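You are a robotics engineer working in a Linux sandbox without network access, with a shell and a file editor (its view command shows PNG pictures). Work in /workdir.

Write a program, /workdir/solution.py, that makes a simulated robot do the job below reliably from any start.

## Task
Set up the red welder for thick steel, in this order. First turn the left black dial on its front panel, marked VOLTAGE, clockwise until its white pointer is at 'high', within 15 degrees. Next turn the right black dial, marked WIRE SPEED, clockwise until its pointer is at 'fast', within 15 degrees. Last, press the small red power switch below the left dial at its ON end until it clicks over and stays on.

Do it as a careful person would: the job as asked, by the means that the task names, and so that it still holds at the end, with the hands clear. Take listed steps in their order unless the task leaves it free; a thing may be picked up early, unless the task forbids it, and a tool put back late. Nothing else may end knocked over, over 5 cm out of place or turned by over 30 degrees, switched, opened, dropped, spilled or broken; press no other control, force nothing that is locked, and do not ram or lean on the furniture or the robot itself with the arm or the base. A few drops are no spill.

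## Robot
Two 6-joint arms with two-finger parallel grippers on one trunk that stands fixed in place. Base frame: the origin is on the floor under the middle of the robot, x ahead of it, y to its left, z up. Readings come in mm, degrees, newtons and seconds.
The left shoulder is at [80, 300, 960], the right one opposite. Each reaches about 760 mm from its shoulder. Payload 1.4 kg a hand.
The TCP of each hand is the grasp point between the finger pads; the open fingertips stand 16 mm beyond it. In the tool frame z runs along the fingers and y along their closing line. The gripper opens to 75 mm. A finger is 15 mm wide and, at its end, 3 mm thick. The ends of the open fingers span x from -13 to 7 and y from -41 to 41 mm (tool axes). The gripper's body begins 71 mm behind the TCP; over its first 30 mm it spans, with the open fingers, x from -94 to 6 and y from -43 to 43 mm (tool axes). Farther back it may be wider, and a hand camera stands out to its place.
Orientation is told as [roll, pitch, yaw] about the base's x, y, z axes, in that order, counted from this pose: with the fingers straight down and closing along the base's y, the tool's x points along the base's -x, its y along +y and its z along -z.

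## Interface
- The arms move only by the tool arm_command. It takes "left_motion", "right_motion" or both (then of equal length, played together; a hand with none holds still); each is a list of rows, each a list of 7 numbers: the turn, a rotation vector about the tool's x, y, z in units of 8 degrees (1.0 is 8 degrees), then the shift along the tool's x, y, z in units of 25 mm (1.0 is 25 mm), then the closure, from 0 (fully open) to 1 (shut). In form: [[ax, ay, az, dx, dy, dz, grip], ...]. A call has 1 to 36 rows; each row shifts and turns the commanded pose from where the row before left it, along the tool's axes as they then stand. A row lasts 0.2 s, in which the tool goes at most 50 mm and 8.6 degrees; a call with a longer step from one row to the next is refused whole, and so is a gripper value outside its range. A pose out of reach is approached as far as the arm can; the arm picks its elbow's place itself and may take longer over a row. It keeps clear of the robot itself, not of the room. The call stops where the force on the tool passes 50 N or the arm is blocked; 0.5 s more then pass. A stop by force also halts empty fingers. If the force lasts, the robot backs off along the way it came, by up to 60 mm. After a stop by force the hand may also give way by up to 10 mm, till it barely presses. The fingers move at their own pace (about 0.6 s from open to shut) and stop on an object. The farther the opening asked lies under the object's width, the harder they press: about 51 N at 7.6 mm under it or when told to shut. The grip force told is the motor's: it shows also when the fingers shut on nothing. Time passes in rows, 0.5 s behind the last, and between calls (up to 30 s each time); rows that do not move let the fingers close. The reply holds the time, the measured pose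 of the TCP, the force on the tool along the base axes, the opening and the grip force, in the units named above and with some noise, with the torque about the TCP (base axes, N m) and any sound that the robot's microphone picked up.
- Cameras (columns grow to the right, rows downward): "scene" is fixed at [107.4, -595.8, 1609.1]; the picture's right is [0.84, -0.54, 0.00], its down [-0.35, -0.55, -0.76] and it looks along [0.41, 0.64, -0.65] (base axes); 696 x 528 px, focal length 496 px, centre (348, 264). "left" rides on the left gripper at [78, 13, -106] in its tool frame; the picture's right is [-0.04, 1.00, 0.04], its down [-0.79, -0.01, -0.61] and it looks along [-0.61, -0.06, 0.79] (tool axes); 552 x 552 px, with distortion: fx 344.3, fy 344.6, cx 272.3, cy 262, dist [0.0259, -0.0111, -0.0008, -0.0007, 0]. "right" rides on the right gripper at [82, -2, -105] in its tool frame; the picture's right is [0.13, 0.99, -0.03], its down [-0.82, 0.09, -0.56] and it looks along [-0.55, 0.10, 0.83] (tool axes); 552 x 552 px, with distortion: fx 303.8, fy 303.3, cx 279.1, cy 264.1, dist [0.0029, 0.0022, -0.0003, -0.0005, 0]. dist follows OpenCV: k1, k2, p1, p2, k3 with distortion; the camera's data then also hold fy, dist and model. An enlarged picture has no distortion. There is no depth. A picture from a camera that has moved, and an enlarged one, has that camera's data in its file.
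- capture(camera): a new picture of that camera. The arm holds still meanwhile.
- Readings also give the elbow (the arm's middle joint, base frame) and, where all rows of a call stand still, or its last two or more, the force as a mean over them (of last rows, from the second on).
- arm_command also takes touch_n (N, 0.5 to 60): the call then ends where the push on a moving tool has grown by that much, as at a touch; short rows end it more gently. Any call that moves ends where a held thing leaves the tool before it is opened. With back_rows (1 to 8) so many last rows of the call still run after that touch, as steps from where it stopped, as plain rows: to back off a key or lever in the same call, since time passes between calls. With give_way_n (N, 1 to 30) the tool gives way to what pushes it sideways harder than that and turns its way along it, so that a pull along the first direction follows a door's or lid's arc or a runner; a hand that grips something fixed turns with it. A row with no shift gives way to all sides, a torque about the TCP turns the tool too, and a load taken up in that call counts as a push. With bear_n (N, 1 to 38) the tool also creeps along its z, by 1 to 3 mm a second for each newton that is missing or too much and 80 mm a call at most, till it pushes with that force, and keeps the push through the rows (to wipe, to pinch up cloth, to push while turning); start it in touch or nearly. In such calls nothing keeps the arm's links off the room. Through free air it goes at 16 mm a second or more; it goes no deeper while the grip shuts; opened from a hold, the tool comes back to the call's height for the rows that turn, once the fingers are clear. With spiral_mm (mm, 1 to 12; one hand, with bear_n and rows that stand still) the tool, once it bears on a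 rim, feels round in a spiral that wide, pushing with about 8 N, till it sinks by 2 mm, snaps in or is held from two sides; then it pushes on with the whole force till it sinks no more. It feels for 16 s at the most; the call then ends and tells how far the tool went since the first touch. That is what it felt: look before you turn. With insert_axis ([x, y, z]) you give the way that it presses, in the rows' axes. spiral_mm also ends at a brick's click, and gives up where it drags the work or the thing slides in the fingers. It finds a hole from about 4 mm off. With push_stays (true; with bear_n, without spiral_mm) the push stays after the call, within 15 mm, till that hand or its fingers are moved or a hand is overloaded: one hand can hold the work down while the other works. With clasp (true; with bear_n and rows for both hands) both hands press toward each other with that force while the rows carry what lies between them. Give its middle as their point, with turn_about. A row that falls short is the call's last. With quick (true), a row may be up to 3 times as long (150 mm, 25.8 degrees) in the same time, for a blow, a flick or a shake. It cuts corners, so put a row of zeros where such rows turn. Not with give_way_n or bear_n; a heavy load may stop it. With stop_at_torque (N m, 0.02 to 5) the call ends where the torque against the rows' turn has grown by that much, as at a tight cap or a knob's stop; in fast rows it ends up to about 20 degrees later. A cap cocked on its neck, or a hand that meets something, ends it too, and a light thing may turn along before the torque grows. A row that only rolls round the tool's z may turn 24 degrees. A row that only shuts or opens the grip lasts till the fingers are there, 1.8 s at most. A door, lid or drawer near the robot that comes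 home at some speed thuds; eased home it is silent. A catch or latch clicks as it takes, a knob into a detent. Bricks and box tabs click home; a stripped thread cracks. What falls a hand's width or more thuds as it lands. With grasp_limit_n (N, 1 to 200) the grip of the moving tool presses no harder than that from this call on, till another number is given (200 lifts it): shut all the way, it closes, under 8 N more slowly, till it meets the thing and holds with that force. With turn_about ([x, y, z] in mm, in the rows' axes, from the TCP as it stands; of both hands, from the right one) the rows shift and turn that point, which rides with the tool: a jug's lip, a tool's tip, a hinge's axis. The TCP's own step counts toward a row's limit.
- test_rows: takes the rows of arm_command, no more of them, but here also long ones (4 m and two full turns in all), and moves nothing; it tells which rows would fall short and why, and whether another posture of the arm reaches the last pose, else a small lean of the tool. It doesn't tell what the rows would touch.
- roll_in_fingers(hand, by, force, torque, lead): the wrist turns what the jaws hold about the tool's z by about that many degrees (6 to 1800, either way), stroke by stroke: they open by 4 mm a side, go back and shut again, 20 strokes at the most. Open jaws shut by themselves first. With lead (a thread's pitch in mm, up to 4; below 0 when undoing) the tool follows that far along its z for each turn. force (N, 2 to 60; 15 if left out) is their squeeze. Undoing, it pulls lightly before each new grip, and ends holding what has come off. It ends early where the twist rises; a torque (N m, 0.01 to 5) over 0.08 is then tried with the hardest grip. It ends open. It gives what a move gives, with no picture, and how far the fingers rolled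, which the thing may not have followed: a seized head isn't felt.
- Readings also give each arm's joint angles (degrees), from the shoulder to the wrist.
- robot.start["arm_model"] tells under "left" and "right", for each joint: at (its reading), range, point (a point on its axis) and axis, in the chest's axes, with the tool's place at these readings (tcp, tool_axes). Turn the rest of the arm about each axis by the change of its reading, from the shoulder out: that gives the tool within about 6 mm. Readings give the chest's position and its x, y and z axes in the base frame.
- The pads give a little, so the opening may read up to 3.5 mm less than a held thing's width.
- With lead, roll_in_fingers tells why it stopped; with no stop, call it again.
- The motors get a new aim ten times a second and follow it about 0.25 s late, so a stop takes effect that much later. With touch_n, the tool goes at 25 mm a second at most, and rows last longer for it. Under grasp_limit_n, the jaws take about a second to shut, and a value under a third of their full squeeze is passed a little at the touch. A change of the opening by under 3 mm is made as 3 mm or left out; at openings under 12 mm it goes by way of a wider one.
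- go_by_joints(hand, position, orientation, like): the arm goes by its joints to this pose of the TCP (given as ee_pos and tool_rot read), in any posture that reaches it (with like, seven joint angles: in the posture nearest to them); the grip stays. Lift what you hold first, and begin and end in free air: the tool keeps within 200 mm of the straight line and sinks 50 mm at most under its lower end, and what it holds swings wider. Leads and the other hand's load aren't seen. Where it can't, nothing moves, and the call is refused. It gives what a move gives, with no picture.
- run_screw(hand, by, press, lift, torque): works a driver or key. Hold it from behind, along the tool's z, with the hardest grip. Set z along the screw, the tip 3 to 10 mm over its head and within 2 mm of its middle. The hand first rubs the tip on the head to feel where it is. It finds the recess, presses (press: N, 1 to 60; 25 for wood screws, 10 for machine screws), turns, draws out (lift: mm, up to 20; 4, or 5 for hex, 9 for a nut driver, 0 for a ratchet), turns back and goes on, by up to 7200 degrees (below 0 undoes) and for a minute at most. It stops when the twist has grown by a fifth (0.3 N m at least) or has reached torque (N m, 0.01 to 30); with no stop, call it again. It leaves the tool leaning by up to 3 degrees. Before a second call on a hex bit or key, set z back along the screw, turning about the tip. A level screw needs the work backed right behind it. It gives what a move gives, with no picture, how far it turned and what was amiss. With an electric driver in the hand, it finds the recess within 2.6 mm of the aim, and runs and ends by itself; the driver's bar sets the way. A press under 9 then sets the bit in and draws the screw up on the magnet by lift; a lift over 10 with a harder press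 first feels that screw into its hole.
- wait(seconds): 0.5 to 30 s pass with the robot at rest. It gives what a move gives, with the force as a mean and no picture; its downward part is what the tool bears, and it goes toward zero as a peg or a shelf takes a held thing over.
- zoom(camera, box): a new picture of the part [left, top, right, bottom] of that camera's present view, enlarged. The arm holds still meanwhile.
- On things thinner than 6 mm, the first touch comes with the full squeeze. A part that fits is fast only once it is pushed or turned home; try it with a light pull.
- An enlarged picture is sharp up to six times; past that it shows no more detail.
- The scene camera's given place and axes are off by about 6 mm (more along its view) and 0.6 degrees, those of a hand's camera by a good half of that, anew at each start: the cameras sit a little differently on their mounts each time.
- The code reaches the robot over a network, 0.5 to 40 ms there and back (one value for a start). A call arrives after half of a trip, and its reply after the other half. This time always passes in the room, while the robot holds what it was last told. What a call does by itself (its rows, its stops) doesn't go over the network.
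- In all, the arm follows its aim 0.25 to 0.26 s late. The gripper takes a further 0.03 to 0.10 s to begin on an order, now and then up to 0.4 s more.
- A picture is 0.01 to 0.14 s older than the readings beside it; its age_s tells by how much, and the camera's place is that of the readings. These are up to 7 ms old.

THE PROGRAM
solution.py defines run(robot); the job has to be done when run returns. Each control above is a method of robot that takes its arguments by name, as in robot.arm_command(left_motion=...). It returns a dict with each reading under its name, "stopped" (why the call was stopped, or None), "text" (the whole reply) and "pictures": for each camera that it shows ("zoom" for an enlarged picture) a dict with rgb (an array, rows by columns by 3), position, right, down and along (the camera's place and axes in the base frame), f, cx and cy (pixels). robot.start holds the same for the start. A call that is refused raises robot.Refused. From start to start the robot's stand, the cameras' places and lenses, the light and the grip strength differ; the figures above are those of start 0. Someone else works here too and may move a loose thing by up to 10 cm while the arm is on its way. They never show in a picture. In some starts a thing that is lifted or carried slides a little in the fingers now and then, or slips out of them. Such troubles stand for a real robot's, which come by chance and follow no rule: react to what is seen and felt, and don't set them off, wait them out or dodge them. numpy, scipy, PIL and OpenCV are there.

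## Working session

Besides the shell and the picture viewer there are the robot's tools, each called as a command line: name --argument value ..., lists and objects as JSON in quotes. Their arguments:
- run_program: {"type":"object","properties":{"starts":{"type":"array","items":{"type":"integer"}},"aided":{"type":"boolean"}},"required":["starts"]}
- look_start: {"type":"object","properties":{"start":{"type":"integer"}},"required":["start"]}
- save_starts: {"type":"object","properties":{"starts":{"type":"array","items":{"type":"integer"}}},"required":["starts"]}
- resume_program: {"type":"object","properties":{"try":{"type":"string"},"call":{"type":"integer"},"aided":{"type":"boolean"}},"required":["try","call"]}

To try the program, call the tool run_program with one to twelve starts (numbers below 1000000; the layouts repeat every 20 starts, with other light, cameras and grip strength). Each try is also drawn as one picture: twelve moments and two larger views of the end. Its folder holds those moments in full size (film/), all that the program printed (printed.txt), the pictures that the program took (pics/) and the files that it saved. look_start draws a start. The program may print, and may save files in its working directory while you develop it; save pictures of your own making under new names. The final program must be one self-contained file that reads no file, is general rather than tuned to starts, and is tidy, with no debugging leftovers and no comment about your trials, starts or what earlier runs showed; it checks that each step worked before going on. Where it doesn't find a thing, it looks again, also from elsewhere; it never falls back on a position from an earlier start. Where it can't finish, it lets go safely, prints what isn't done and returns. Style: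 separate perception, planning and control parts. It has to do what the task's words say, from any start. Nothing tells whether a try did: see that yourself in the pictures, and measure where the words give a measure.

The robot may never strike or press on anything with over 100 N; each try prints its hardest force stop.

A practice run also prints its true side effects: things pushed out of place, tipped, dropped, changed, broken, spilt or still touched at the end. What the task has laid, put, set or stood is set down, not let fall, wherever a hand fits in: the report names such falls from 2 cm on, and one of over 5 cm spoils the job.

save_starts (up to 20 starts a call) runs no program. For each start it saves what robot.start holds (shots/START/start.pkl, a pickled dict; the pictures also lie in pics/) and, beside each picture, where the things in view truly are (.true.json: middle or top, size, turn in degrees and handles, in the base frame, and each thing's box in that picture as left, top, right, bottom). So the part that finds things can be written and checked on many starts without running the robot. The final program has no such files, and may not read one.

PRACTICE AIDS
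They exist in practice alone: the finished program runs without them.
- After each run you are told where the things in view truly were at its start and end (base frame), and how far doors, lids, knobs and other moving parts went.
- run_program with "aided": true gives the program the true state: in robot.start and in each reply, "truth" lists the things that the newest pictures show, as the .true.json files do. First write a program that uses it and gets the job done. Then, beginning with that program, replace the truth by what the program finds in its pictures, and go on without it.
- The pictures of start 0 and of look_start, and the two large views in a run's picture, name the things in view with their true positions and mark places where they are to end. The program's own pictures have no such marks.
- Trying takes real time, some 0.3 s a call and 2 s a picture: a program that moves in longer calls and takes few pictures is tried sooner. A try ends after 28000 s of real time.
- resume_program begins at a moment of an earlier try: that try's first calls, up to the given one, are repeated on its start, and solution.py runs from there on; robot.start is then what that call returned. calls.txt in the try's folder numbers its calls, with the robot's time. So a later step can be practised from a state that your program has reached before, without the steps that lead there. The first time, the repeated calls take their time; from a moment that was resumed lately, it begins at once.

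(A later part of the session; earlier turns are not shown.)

run_program --starts '[700000,701021,702042,703063,704084,705105,706126,707147,708168,709189,811105,822225]'

```text
start 700000: the program ran to its end; ended at 161 s after 84 calls; force stops 0; side effects: none; picture: runs/029_start700000/film.png
truly, at the start (base frame, mm): voltage dial middle [698.0, 70.0, 1094.0], turned to -30.0 degrees (shut -90.0, open 90.0); wire speed dial middle [711.0, -36.0, 1094.0], turned to 40.0 degrees (shut -120.0, open 120.0); welder power switch middle [704.0, 75.0, 1002.0], turned to -12.0 degrees (shut -12.0, open 12.0); vice screw bar middle [400.0, -234.0, 901.0], turned to 0.0 degrees (shut 0.0, open 200.0); vice jaw middle [472.0, -225.0, 925.0], slid to 0.0 (shut 0.0, open 78.0); magnetic earth clamp middle [578.0, 280.0, 889.0], turned -83.0 degrees; earth lead middle [427.0, 153.0, 669.0]; short steel tube middle [646.0, 458.0, 915.0], turned -131.0 degrees; short steel tube middle [726.0, 513.0, 915.0], turned -94.0 degrees; white spirit bottle middle [678.0, -171.0, 975.0], turned -20.0 degrees; steel practice plate middle [654.0, 602.0, 859.0], turned -81.0 degrees; sanding block middle [799.0, 381.0, 871.0], turned 26.0 degrees; lid middle [678.0, -171.0, 1085.0], turned -20.0 degrees
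truly, at the end (base frame, mm): voltage dial middle [698.0, 70.0, 1094.0], turned to 89.5 degrees (shut -90.0, open 90.0); wire speed dial middle [711.0, -36.0, 1094.0], turned to 113.1 degrees (shut -120.0, open 120.0); welder power switch middle [704.0, 75.0, 1003.0], turned to 11.9 degrees (shut -12.0, open 12.0); vice screw bar middle [400.0, -234.0, 901.0], turned to 0.0 degrees (shut 0.0, open 200.0); vice jaw middle [472.0, -225.0, 925.0], slid to 0.0 (shut 0.0, open 78.0); lid middle [678.0, -171.0, 1085.0], turned -20.0 degrees
truly, parts that move: voltage dial turns from -90 (shut) to 90 (open) degrees: -30 at the start, -30.3 to 89.5 on the way, 89.5 at the end; wire speed dial turns from -120 (shut) to 120 (open) degrees: 40 at the start, 40 to 113.1 on the way, 113.1 at the end; welder power switch turns from -12 (shut) to 12 (open) degrees: -12 at the start, -12 to 11.9 on the way, 11.9 at the end; vice screw bar turns from 0 (shut) to 200 (open) degrees: 0 at the start, 0 to 0 on the way, 0 at the end; vice jaw slides from 0 (shut) to 78 (open) mm: 0 at the start, 0 to 0 on the way, 0 at the end; wire spool door turns from 0 (shut) to 90 (open) degrees: 0 at the start, 0 to 0 on the way, 0 at the end; gas valve turns from 0 (shut) to 180 (open) degrees: 0 at the start, 0 to 0 on the way, 0 at the end
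Done: VOLTAGE to 'high'
Done: WIRE SPEED to 'fast'
Done: power switch on

start 701021: the program ran to its end; ended at 126 s after 69 calls; force stops 0; side effects: none; picture: runs/029_start701021/film.png
truly, at the start (base frame, mm): voltage dial middle [688.0, 110.0, 1186.0], turned to -30.0 degrees (shut -90.0, open 90.0); wire speed dial middle [680.0, -6.0, 1186.0], turned to 40.0 degrees (shut -120.0, open 120.0); welder power switch middle [695.0, 115.0, 1085.0], turned to -12.0 degrees (shut -12.0, open 12.0); earth lead middle [414.0, 253.0, 723.0]; vice jaw middle [388.0, -162.0, 1001.0], slid to -0.0 (shut 0.0, open 84.0); vice screw bar middle [309.0, -157.0, 976.0], turned to -0.0 degrees (shut 0.0, open 200.0); water bottle middle [638.0, -220.0, 1069.0], turned 177.0 degrees
truly, at the end (base frame, mm): voltage dial middle [688.0, 110.0, 1186.0], turned to 90.0 degrees (shut -90.0, open 90.0); wire speed dial middle [680.0, -6.0, 1186.0], turned to 114.9 degrees (shut -120.0, open 120.0); welder power switch middle [695.0, 115.0, 1087.0], turned to 11.9 degrees (shut -12.0, open 12.0); vice jaw middle [388.0, -162.0, 1001.0], slid to -0.0 (shut 0.0, open 84.0); vice screw bar middle [309.0, -157.0, 976.0], turned to -0.0 degrees (shut 0.0, open 200.0); water bottle cap middle [638.0, -220.0, 1206.0], turned 177.0 degrees; water bottle middle [638.0, -220.0, 1069.0], turned 177.0 degrees
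truly, parts that move: voltage dial turns from -90 (shut) to 90 (open) degrees: -30 at the start, -30 to 90 on the way, 90 at the end; wire speed dial turns from -120 (shut) to 120 (open) degrees: 40 at the start, 40 to 114.9 on the way, 114.9 at the end; welder power switch turns from -12 (shut) to 12 (open) degrees: -12 at the start, -12 to 11.9 on the way, 11.9 at the end; vice jaw slides from 0 (shut) to 84 (open) mm: -0 at the start, -0 to -0 on the way, -0 at the end; vice screw bar turns from 0 (shut) to 200 (open) degrees: -0 at the start, -0 to -0 on the way, -0 at the end; wire spool door turns from 0 (shut) to 90 (open) degrees: 0 at the start, 0 to 0 on the way, 0 at the end; flow gauge needle turns from -120 (shut) to 120 (open) degrees: -120 at the start, -120 to -120 on the way, -120 at the end; gas valve turns from 0 (shut) to 180 (open) degrees: 0 at the start, 0 to 0 on the way, 0 at the end
Done: VOLTAGE to 'high'
Done: WIRE SPEED to 'fast'
Done: power switch on

start 702042: the program ran to its end; ended at 155 s after 80 calls; force stops 0; side effects: none; picture: runs/029_start702042/film.png
truly, at the start (base frame, mm): voltage dial middle [657.0, -84.0, 1053.0], turned to -30.0 degrees (shut -90.0, open 90.0); wire speed dial middle [647.0, -186.0, 1053.0], turned to 40.0 degrees (shut -120.0, open 120.0); welder power switch middle [664.0, -80.0, 964.0], turned to -12.0 degrees (shut -12.0, open 12.0); vice jaw middle [384.0, -314.0, 890.0], slid to 0.0 (shut 0.0, open 75.0); vice screw bar middle [314.0, -307.0, 868.0], turned to 0.0 degrees (shut 0.0, open 200.0); spray can middle [605.0, -371.0, 908.0], turned 82.0 degrees; lid middle [605.0, -371.0, 986.0], turned 82.0 degrees; magnetic earth clamp middle [588.0, 138.0,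 856.0], turned -96.0 degrees; white spirit bottle middle [744.0, -323.0, 938.0], turned 16.0 degrees; short steel tube middle [699.0, 232.0, 881.0], turned -50.0 degrees; earth lead middle [419.0, 50.0, 644.0]; penetrating oil can middle [803.0, 46.0, 900.0], turned -127.0 degrees; lid middle [803.0, 46.0, 968.0], turned -127.0 degrees; steel practice plate middle [744.0, 554.0, 827.0], turned -100.0 degrees; wire spool door middle [857.0, -45.0, 1044.0], turned to 0.0 degrees (shut 0.0, open 90.0)
truly, at the end (base frame, mm): voltage dial middle [657.0, -84.0, 1053.0], turned to 89.6 degrees (shut -90.0, open 90.0); wire speed dial middle [647.0, -186.0, 1053.0], turned to 115.1 degrees (shut -120.0, open 120.0); welder power switch middle [664.0, -80.0, 966.0], turned to 11.9 degrees (shut -12.0, open 12.0); vice jaw middle [384.0, -314.0, 890.0], slid to 0.0 (shut 0.0, open 75.0); vice screw bar middle [314.0, -307.0, 868.0], turned to 0.0 degrees (shut 0.0, open 200.0); lid middle [605.0, -371.0, 986.0], turned 82.0 degrees; spray can middle [605.0, -371.0, 908.0], turned 82.0 degrees
truly, parts that move: voltage dial turns from -90 (shut) to 90 (open) degrees: -30 at the start, -30 to 89.6 on the way, 89.6 at the end; wire speed dial turns from -120 (shut) to 120 (open) degrees: 40 at the start, 40 to 115.2 on the way, 115.1 at the end; welder power switch turns from -12 (shut) to 12 (open) degrees: -12 at the start, -12 to 11.9 on the way, 11.9 at the end; vice jaw slides from 0 (shut) to 75 (open) mm: 0 at the start, 0 to 0 on the way, 0 at the end; vice screw bar turns from 0 (shut) to 200 (open) degrees: 0 at the start, 0 to 0 on the way, 0 at the end; wire spool door turns from 0 (shut) to 90 (open) degrees: 0 at the start, 0 to 0 on the way, 0 at the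 end; gas valve turns from 0 (shut) to 180 (open) degrees: 0 at the start, 0 to 0 on the way, 0 at the end
Done: VOLTAGE to 'high'
Done: WIRE SPEED to 'fast'
Done: power switch on

start 703063: the program ran to its end; ended at 166 s after 83 calls; force stops 0; side effects: none; picture: runs/029_start703063/film.png
truly, at the start (base frame, mm): voltage dial middle [714.0, 31.0, 1043.0], turned to -30.0 degrees (shut -90.0, open 90.0); wire speed dial middle [711.0, -72.0, 1043.0], turned to 40.0 degrees (shut -120.0, open 120.0); welder power switch middle [721.0, 35.0, 953.0], turned to -12.0 degrees (shut -12.0, open 12.0); vice screw bar middle [386.0, -215.0, 857.0], turned to 0.0 degrees (shut 0.0, open 200.0); vice jaw middle [456.0, -218.0, 879.0], slid to 0.0 (shut 0.0, open 75.0); magnetic earth clamp middle [630.0, 249.0, 845.0], turned -92.0 degrees; earth lead middle [467.0, 150.0, 633.0]; short steel tube middle [738.0, 334.0, 870.0], turned -123.0 degrees; short steel tube middle [755.0, 450.0, 870.0], turned -92.0 degrees; steel practice plate middle [749.0, 544.0, 816.0], turned -90.0 degrees
truly, at the end (base frame, mm): voltage dial middle [714.0, 31.0, 1043.0], turned to 89.7 degrees (shut -90.0, open 90.0); wire speed dial middle [711.0, -72.0, 1043.0], turned to 113.8 degrees (shut -120.0, open 120.0); welder power switch middle [721.0, 35.0, 955.0], turned to 11.9 degrees (shut -12.0, open 12.0); vice jaw middle [456.0, -218.0, 879.0], slid to 0.0 (shut 0.0, open 75.0)
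truly, parts that move: voltage dial turns from -90 (shut) to 90 (open) degrees: -30 at the start, -30 to 89.7 on the way, 89.7 at the end; wire speed dial turns from -120 (shut) to 120 (open) degrees: 40 at the start, 40 to 113.8 on the way, 113.8 at the end; welder power switch turns from -12 (shut) to 12 (open) degrees: -12 at the start, -12 to 11.9 on the way, 11.9 at the end; vice screw bar turns from 0 (shut) to 200 (open) degrees: 0 at the start, 0 to 0 on the way, 0 at the end; vice jaw slides from 0 (shut) to 75 (open) mm: 0 at the start, 0 to 0 on the way, 0 at the end; wire spool door turns from 0 (shut) to 90 (open) degrees: 0 at the start, 0 to 0 on the way, 0 at the end; gas valve turns from 0 (shut) to 180 (open) degrees: 0 at the start, 0 to 0 on the way, 0 at the end
Done: VOLTAGE to 'high'
Done: WIRE SPEED to 'fast'
Done: power switch on

start 704084: the program ran to its end; ended at 163 s after 83 calls; force stops 0; side effects: none; picture: runs/029_start704084/film.png
truly, at the start (base frame, mm): voltage dial middle [711.0, 64.0, 1034.0], turned to -30.0 degrees (shut -90.0, open 90.0); wire speed dial middle [715.0, -37.0, 1034.0], turned to 40.0 degrees (shut -120.0, open 120.0); welder power switch middle [717.0, 69.0, 945.0], turned to -12.0 degrees (shut -12.0, open 12.0); vice screw bar middle [407.0, -204.0, 850.0], turned to -0.0 degrees (shut 0.0, open 200.0); vice jaw middle [476.0, -201.0, 872.0], slid to -0.0 (shut 0.0, open 74.0); magnetic earth clamp middle [611.0, 272.0, 838.0], turned -87.0 degrees; earth lead middle [458.0, 162.0, 628.0]; short steel tube middle [712.0, 416.0, 863.0], turned -87.0 degrees; short steel tube middle [718.0, 481.0, 863.0], turned -87.0 degrees; steel practice plate middle [734.0, 567.0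, 810.0], turned -59.0 degrees; sanding block middle [829.0, 359.0, 821.0], turned -20.0 degrees; rusty coil spring middle [829.0, 223.0, 951.0], turned -159.0 degrees
truly, at the end (base frame, mm): voltage dial middle [711.0, 64.0, 1034.0], turned to 89.5 degrees (shut -90.0, open 90.0); wire speed dial middle [715.0, -37.0, 1034.0], turned to 113.4 degrees (shut -120.0, open 120.0); welder power switch middle [717.0, 69.0, 947.0], turned to 11.9 degrees (shut -12.0, open 12.0); vice screw bar middle [407.0, -204.0, 850.0], turned to -0.0 degrees (shut 0.0, open 200.0); vice jaw middle [476.0, -201.0, 872.0], slid to -0.0 (shut 0.0, open 74.0)
truly, parts that move: voltage dial turns from -90 (shut) to 90 (open) degrees: -30 at the start, -30 to 89.5 on the way, 89.5 at the end; wire speed dial turns from -120 (shut) to 120 (open) degrees: 40 at the start, 40 to 113.4 on the way, 113.4 at the end; welder power switch turns from -12 (shut) to 12 (open) degrees: -12 at the start, -12 to 11.9 on the way, 11.9 at the end; vice screw bar turns from 0 (shut) to 200 (open) degrees: -0 at the start, -0 to -0 on the way, -0 at the end; vice jaw slides from 0 (shut) to 74 (open) mm: -0 at the start, -0 to -0 on the way, -0 at the end; wire spool door turns from 0 (shut) to 90 (open) degrees: 0 at the start, 0 to 0 on the way, 0 at the end; wire spool turns from 0 (shut) to 360 (open) degrees: 0 at the start, 0 to 0 on the way, 0 at the end; gas valve turns from 0 (shut) to 180 (open) degrees: 0 at the start, 0 to 0 on the way, 0 at the end
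Done: VOLTAGE to 'high'
Done: WIRE SPEED to 'fast'
Done: power switch on

start 705105: the program ran to its end; ended at 203 s after 123 calls; force stops 0; side effects: none; picture: runs/029_start705105/film.png
truly, at the start (base frame, mm): voltage dial middle [756.0, 15.0, 1191.0], turned to -30.0 degrees (shut -90.0, open 90.0); wire speed dial middle [757.0, -102.0, 1191.0], turned to 40.0 degrees (shut -120.0, open 120.0); welder power switch middle [764.0, 20.0, 1090.0], turned to -12.0 degrees (shut -12.0, open 12.0); vice screw bar middle [396.0, -278.0, 980.0], turned to -0.0 degrees (shut 0.0, open 200.0); vice jaw middle [475.0, -278.0, 1006.0], slid to -0.0 (shut 0.0, open 85.0); earth lead middle [473.0, 139.0, 726.0]; magnetic earth clamp middle [652.0, 258.0, 967.0], turned -90.0 degrees
truly, at the end (base frame, mm): voltage dial middle [756.0, 15.0, 1191.0], turned to 90.0 degrees (shut -90.0, open 90.0); wire speed dial middle [757.0, -102.0, 1191.0], turned to 115.7 degrees (shut -120.0, open 120.0); welder power switch middle [764.0, 20.0, 1091.0], turned to 12.0 degrees (shut -12.0, open 12.0); vice screw bar middle [396.0, -278.0, 980.0], turned to -0.0 degrees (shut 0.0, open 200.0); vice jaw middle [475.0, -278.0, 1006.0], slid to -0.0 (shut 0.0, open 85.0); magnetic earth clamp middle [652.0, 258.0, 967.0], turned -90.0 degrees
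truly, parts that move: voltage dial turns from -90 (shut) to 90 (open) degrees: -30 at the start, -30.3 to 90 on the way, 90 at the end; wire speed dial turns from -120 (shut) to 120 (open) degrees: 40 at the start, 40 to 115.7 on the way, 115.7 at the end; welder power switch turns from -12 (shut) to 12 (open) degrees: -12 at the start, -12 to 12 on the way, 12 at the end; vice screw bar turns from 0 (shut) to 200 (open) degrees: -0 at the start, -0 to -0 on the way, -0 at the end; vice jaw slides from 0 (shut) to 85 (open) mm: -0 at the start, -0 to -0 on the way, -0 at the end; wire spool door turns from 0 (shut) to 90 (open) degrees: 0 at the start, 0 to 0 on the way, 0 at the end; gas valve turns from 0 (shut) to 180 (open) degrees: 0 at the start, 0 to 0 on the way, 0 at the end; flow gauge needle turns from -120 (shut) to 120 (open) degrees: -120 at the start, -120 to -120 on the way, -120 at the end
Done: VOLTAGE to 'high'
Done: WIRE SPEED to 'fast'
Done: power switch on

start 706126: the program ran to its end; ended at 115 s after 65 calls; force stops 0; side effects: none; picture: runs/029_start706126/film.png
truly, at the start (base frame, mm): voltage dial middle [655.0, 104.0, 1199.0], turned to -30.0 degrees (shut -90.0, open 90.0); wire speed dial middle [660.0, -13.0, 1199.0], turned to 40.0 degrees (shut -120.0, open 120.0); welder power switch middle [662.0, 109.0, 1097.0], turned to -12.0 degrees (shut -12.0, open 12.0); vice screw bar middle [304.0, -204.0, 987.0], turned to -0.0 degrees (shut 0.0, open 200.0); vice jaw middle [383.0, -200.0, 1013.0], slid to -0.0 (shut 0.0, open 85.0); magnetic earth clamp middle [542.0, 344.0, 974.0], turned -88.0 degrees; short steel tube middle [642.0, 512.0, 1002.0], turned -109.0 degrees; earth lead middle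 [366.0, 218.0, 732.0]
truly, at the end (base frame, mm): voltage dial middle [655.0, 104.0, 1199.0], turned to 90.0 degrees (shut -90.0, open 90.0); wire speed dial middle [660.0, -13.0, 1199.0], turned to 114.5 degrees (shut -120.0, open 120.0); welder power switch middle [662.0, 109.0, 1099.0], turned to 11.9 degrees (shut -12.0, open 12.0); vice jaw middle [383.0, -200.0, 1013.0], slid to -0.0 (shut 0.0, open 85.0); vice screw bar middle [304.0, -204.0, 987.0], turned to -0.0 degrees (shut 0.0, open 200.0); magnetic earth clamp middle [542.0, 344.0, 974.0], turned -88.0 degrees; short steel tube middle [642.0, 512.0, 1002.0], turned -109.0 degrees
truly, parts that move: voltage dial turns from -90 (shut) to 90 (open) degrees: -30 at the start, -30.2 to 90 on the way, 90 at the end; wire speed dial turns from -120 (shut) to 120 (open) degrees: 40 at the start, 40 to 114.5 on the way, 114.5 at the end; welder power switch turns from -12 (shut) to 12 (open) degrees: -12 at the start, -12 to 11.9 on the way, 11.9 at the end; vice screw bar turns from 0 (shut) to 200 (open) degrees: -0 at the start, -0 to -0 on the way, -0 at the end; vice jaw slides from 0 (shut) to 85 (open) mm: -0 at the start, -0 to -0 on the way, -0 at the end; wire spool door turns from 0 (shut) to 90 (open) degrees: 0 at the start, 0 to 0 on the way, 0 at the end; gas valve turns from 0 (shut) to 180 (open) degrees: 0 at the start, 0 to 0 on the way, 0 at the end
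Done: VOLTAGE to 'high'
Done: WIRE SPEED to 'fast'
Done: power switch on

start 707147: the program ran to its end; ended at 155 s after 84 calls; force stops 0; side effects: none; picture: runs/029_start707147/film.png
truly, at the start (base frame, mm): voltage dial middle [686.0, 24.0, 1083.0], turned to -30.0 degrees (shut -90.0, open 90.0); wire speed dial middle [690.0, -82.0, 1083.0], turned to 40.0 degrees (shut -120.0, open 120.0); welder power switch middle [692.0, 29.0, 991.0], turned to -12.0 degrees (shut -12.0, open 12.0); vice screw bar middle [369.0, -254.0, 892.0], turned to 0.0 degrees (shut 0.0, open 200.0); vice jaw middle [441.0, -251.0, 915.0], slid to 0.0 (shut 0.0, open 77.0); magnetic earth clamp middle [582.0, 240.0, 879.0], turned -88.0 degrees; earth lead middle [423.0, 126.0, 661.0]; short steel tube middle [663.0, 411.0, 905.0], turned -61.0 degrees; short steel tube middle [686.0, 328.0, 905.0], turned -126.0 degrees; steel practice plate middle [701.0, 537.0, 850.0], turned -97.0 degrees; sanding block middle [790.0, 332.0, 862.0], turned 41.0 degrees
truly, at the end (base frame, mm): voltage dial middle [686.0, 24.0, 1083.0], turned to 89.1 degrees (shut -90.0, open 90.0); wire speed dial middle [690.0, -82.0, 1083.0], turned to 112.9 degrees (shut -120.0, open 120.0); welder power switch middle [692.0, 29.0, 992.0], turned to 12.0 degrees (shut -12.0, open 12.0); vice jaw middle [441.0, -251.0, 915.0], slid to 0.0 (shut 0.0, open 77.0); vice screw bar middle [369.0, -254.0, 892.0], turned to 0.0 degrees (shut 0.0, open 200.0)
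truly, parts that move: voltage dial turns from -90 (shut) to 90 (open) degrees: -30 at the start, -30 to 89.1 on the way, 89.1 at the end; wire speed dial turns from -120 (shut) to 120 (open) degrees: 40 at the start, 40 to 112.9 on the way, 112.9 at the end; welder power switch turns from -12 (shut) to 12 (open) degrees: -12 at the start, -12 to 12 on the way, 12 at the end; vice screw bar turns from 0 (shut) to 200 (open) degrees: 0 at the start, 0 to 0 on the way, 0 at the end; vice jaw slides from 0 (shut) to 77 (open) mm: 0 at the start, 0 to 0 on the way, 0 at the end; wire spool door turns from 0 (shut) to 90 (open) degrees: 0 at the start, 0 to 0 on the way, 0 at the end; gas valve turns from 0 (shut) to 180 (open) degrees: 0 at the start, 0 to 0 on the way, 0 at the end
Done: VOLTAGE to 'high'
Done: WIRE SPEED to 'fast'
Done: power switch on

start 708168: the program ran to its end; ended at 173 s after 96 calls; force stops 0; side effects: none; picture: runs/029_start708168/film.png
truly, at the start (base frame, mm): voltage dial middle [733.0, 70.0, 1189.0], turned to -30.0 degrees (shut -90.0, open 90.0); wire speed dial middle [742.0, -47.0, 1189.0], turned to 40.0 degrees (shut -120.0, open 120.0); welder power switch middle [740.0, 76.0, 1088.0], turned to -12.0 degrees (shut -12.0, open 12.0); vice screw bar middle [393.0, -248.0, 978.0], turned to 0.0 degrees (shut 0.0, open 200.0); vice jaw middle [472.0, -242.0, 1004.0], slid to 0.0 (shut 0.0, open 85.0); earth lead middle [441.0, 174.0, 724.0]; magnetic earth clamp middle [612.0, 305.0, 965.0], turned -86.0 degrees; short steel tube middle [694.0, 495.0, 993.0], turned -122.0 degrees
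truly, at the end (base frame, mm): voltage dial middle [733.0, 70.0, 1189.0], turned to 90.0 degrees (shut -90.0, open 90.0); wire speed dial middle [742.0, -47.0, 1189.0], turned to 114.1 degrees (shut -120.0, open 120.0); welder power switch middle [740.0, 76.0, 1089.0], turned to 12.0 degrees (shut -12.0, open 12.0); vice screw bar middle [393.0, -248.0, 978.0], turned to 0.0 degrees (shut 0.0, open 200.0); vice jaw middle [472.0, -242.0, 1004.0], slid to 0.0 (shut 0.0, open 85.0); magnetic earth clamp middle [612.0, 305.0, 965.0], turned -86.0 degrees
truly, parts that move: voltage dial turns from -90 (shut) to 90 (open) degrees: -30 at the start, -30 to 90 on the way, 90 at the end; wire speed dial turns from -120 (shut) to 120 (open) degrees: 40 at the start, 40 to 114.1 on the way, 114.1 at the end; welder power switch turns from -12 (shut) to 12 (open) degrees: -12 at the start, -12 to 12 on the way, 12 at the end; vice screw bar turns from 0 (shut) to 200 (open) degrees: 0 at the start, 0 to 0 on the way, 0 at the end; vice jaw slides from 0 (shut) to 85 (open) mm: 0 at the start, 0 to 0 on the way, 0 at the end; wire spool door turns from 0 (shut) to 90 (open) degrees: 0 at the start, 0 to 0 on the way, 0 at the end; gas valve turns from 0 (shut) to 180 (open) degrees: 0 at the start, 0 to 0 on the way, 0 at the end; flow gauge needle turns from -120 (shut) to 120 (open) degrees: -120 at the start, -120 to -120 on the way, -120 at the end
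Done: VOLTAGE to 'high'
Done: WIRE SPEED to 'fast'
Done: power switch on

start 709189: the program ran to its end; ended at 150 s after 81 calls; force stops 0; side effects: none; picture: runs/029_start709189/film.png
truly, at the start (base frame, mm): voltage dial middle [665.0, -69.0, 1084.0], turned to -30.0 degrees (shut -90.0, open 90.0); wire speed dial middle [654.0, -174.0, 1084.0], turned to 40.0 degrees (shut -120.0, open 120.0); welder power switch middle [672.0, -64.0, 992.0], turned to -12.0 degrees (shut -12.0, open 12.0); vice jaw middle [380.0, -305.0, 915.0], slid to 0.0 (shut 0.0, open 77.0); water bottle middle [582.0, -361.0, 977.0], turned 102.0 degrees; vice screw bar middle [309.0, -297.0, 892.0], turned to 0.0 degrees (shut 0.0, open 200.0); water bottle cap middle [582.0, -361.0, 1102.0], turned 102.0 degrees; short steel tube middle [704.0, 273.0, 906.0], turned -86.0 degrees; earth lead middle [420.0, 73.0, 660.0]; rusty coil spring middle [758.0, -350.0, 998.0], turned -59.0 degrees; short steel tube middle [767.0, 364.0, 906.0], turned -85.0 degrees; steel practice plate middle [741.0, 458.0, 850.0], turned -94.0 degrees
truly, at the end (base frame, mm): voltage dial middle [665.0, -69.0, 1084.0], turned to 89.4 degrees (shut -90.0, open 90.0); wire speed dial middle [654.0, -174.0, 1084.0], turned to 114.8 degrees (shut -120.0, open 120.0); welder power switch middle [672.0, -64.0, 993.0], turned to 12.0 degrees (shut -12.0, open 12.0); water bottle cap middle [582.0, -361.0, 1102.0], turned 102.0 degrees; vice jaw middle [380.0, -305.0, 915.0], slid to 0.0 (shut 0.0, open 77.0); vice screw bar middle [309.0, -297.0, 892.0], turned to 0.0 degrees (shut 0.0, open 200.0); water bottle middle [582.0, -361.0, 977.0], turned 102.0 degrees
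truly, parts that move: voltage dial turns from -90 (shut) to 90 (open) degrees: -30 at the start, -30.2 to 89.4 on the way, 89.4 at the end; wire speed dial turns from -120 (shut) to 120 (open) degrees: 40 at the start, 40 to 114.8 on the way, 114.8 at the end; welder power switch turns from -12 (shut) to 12 (open) degrees: -12 at the start, -12 to 12 on the way, 12 at the end; vice jaw slides from 0 (shut) to 77 (open) mm: 0 at the start, 0 to 0 on the way, 0 at the end; vice screw bar turns from 0 (shut) to 200 (open) degrees: 0 at the start, 0 to 0 on the way, 0 at the end; gas valve turns from 0 (shut) to 180 (open) degrees: 0 at the start, 0 to 0 on the way, 0 at the end; wire spool door turns from 0 (shut) to 90 (open) degrees: 0 at the start, 0 to 0 on the way, 0 at the end; flow gauge needle turns from -120 (shut) to 120 (open) degrees: -120 at the start, -120 to -120 on the way, -120 at the end
Done: VOLTAGE to 'high'
Done: WIRE SPEED to 'fast'
Done: power switch on

start 811105: the program ran to its end; ended at 207 s after 131 calls; force stops 0; side effects: none; picture: runs/029_start811105/film.png
truly, at the start (base frame, mm): voltage dial middle [756.0, 15.0, 1191.0], turned to -30.0 degrees (shut -90.0, open 90.0); wire speed dial middle [757.0, -102.0, 1191.0], turned to 40.0 degrees (shut -120.0, open 120.0); welder power switch middle [764.0, 20.0, 1090.0], turned to -12.0 degrees (shut -12.0, open 12.0); vice screw bar middle [396.0, -278.0, 980.0], turned to -0.0 degrees (shut 0.0, open 200.0); vice jaw middle [475.0, -278.0, 1006.0], slid to -0.0 (shut 0.0, open 85.0); earth lead middle [473.0, 139.0, 726.0]
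truly, at the end (base frame, mm): voltage dial middle [756.0, 15.0, 1191.0], turned to 90.0 degrees (shut -90.0, open 90.0); wire speed dial middle [757.0, -102.0, 1191.0], turned to 115.8 degrees (shut -120.0, open 120.0); welder power switch middle [764.0, 20.0, 1091.0], turned to 12.0 degrees (shut -12.0, open 12.0); vice screw bar middle [396.0, -278.0, 980.0], turned to -0.0 degrees (shut 0.0, open 200.0); vice jaw middle [475.0, -278.0, 1006.0], slid to -0.0 (shut 0.0, open 85.0); magnetic earth clamp middle [652.0, 258.0, 967.0], turned -90.0 degrees
truly, parts that move: voltage dial turns from -90 (shut) to 90 (open) degrees: -30 at the start, -30.4 to 90 on the way, 90 at the end; wire speed dial turns from -120 (shut) to 120 (open) degrees: 40 at the start, 40 to 115.8 on the way, 115.8 at the end; welder power switch turns from -12 (shut) to 12 (open) degrees: -12 at the start, -12 to 12 on the way, 12 at the end; vice screw bar turns from 0 (shut) to 200 (open) degrees: -0 at the start, -0 to -0 on the way, -0 at the end; vice jaw slides from 0 (shut) to 85 (open) mm: -0 at the start, -0 to -0 on the way, -0 at the end; wire spool door turns from 0 (shut) to 90 (open) degrees: 0 at the start, 0 to 0 on the way, 0 at the end; gas valve turns from 0 (shut) to 180 (open) degrees: 0 at the start, 0 to 0 on the way, 0 at the end; flow gauge needle turns from -120 (shut) to 120 (open) degrees: -120 at the start, -120 to -120 on the way, -120 at the end
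Done: VOLTAGE to 'high'
Done: WIRE SPEED to 'fast'
Done: power switch on

start 822225: the program ran to its end; ended at 210 s after 130 calls; force stops 0; side effects: none; picture: runs/029_start822225/film.png
truly, at the start (base frame, mm): voltage dial middle [756.0, 15.0, 1191.0], turned to -30.0 degrees (shut -90.0, open 90.0); wire speed dial middle [757.0, -102.0, 1191.0], turned to 40.0 degrees (shut -120.0, open 120.0); welder power switch middle [764.0, 20.0, 1090.0], turned to -12.0 degrees (shut -12.0, open 12.0); vice screw bar middle [396.0, -278.0, 980.0], turned to -0.0 degrees (shut 0.0, open 200.0); vice jaw middle [475.0, -278.0, 1006.0], slid to -0.0 (shut 0.0, open 85.0); earth lead middle [473.0, 139.0, 726.0]; magnetic earth clamp middle [652.0, 258.0, 967.0], turned -90.0 degrees
truly, at the end (base frame, mm): voltage dial middle [756.0, 15.0, 1191.0], turned to 90.0 degrees (shut -90.0, open 90.0); wire speed dial middle [757.0, -102.0, 1191.0], turned to 115.2 degrees (shut -120.0, open 120.0); welder power switch middle [764.0, 20.0, 1091.0], turned to 12.0 degrees (shut -12.0, open 12.0); vice screw bar middle [396.0, -278.0, 980.0], turned to -0.0 degrees (shut 0.0, open 200.0); vice jaw middle [475.0, -278.0, 1006.0], slid to -0.0 (shut 0.0, open 85.0); magnetic earth clamp middle [652.0, 258.0, 967.0], turned -90.0 degrees
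truly, parts that move: voltage dial turns from -90 (shut) to 90 (open) degrees: -30 at the start, -30.6 to 90 on the way, 90 at the end; wire speed dial turns from -120 (shut) to 120 (open) degrees: 40 at the start, 40 to 115.2 on the way, 115.2 at the end; welder power switch turns from -12 (shut) to 12 (open) degrees: -12 at the start, -12 to 12 on the way, 12 at the end; vice screw bar turns from 0 (shut) to 200 (open) degrees: -0 at the start, -0 to -0 on the way, -0 at the end; vice jaw slides from 0 (shut) to 85 (open) mm: -0 at the start, -0 to -0 on the way, -0 at the end; wire spool door turns from 0 (shut) to 90 (open) degrees: 0 at the start, 0 to 0 on the way, 0 at the end; gas valve turns from 0 (shut) to 180 (open) degrees: 0 at the start, 0 to 0 on the way, 0 at the end; flow gauge needle turns from -120 (shut) to 120 (open) degrees: -120 at the start, -120 to -120 on the way, -120 at the end
Done: VOLTAGE to 'high'
Done: WIRE SPEED to 'fast'
Done: power switch on
```

```bash
cd /workdir && md5sum solution.py dev/main.py && ls runs | tail -3
```

```text
f48372068a7104061a457ff5aa228a62  solution.py
f48372068a7104061a457ff5aa228a62  dev/main.py
029_start709189
029_start811105
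029_start822225
```

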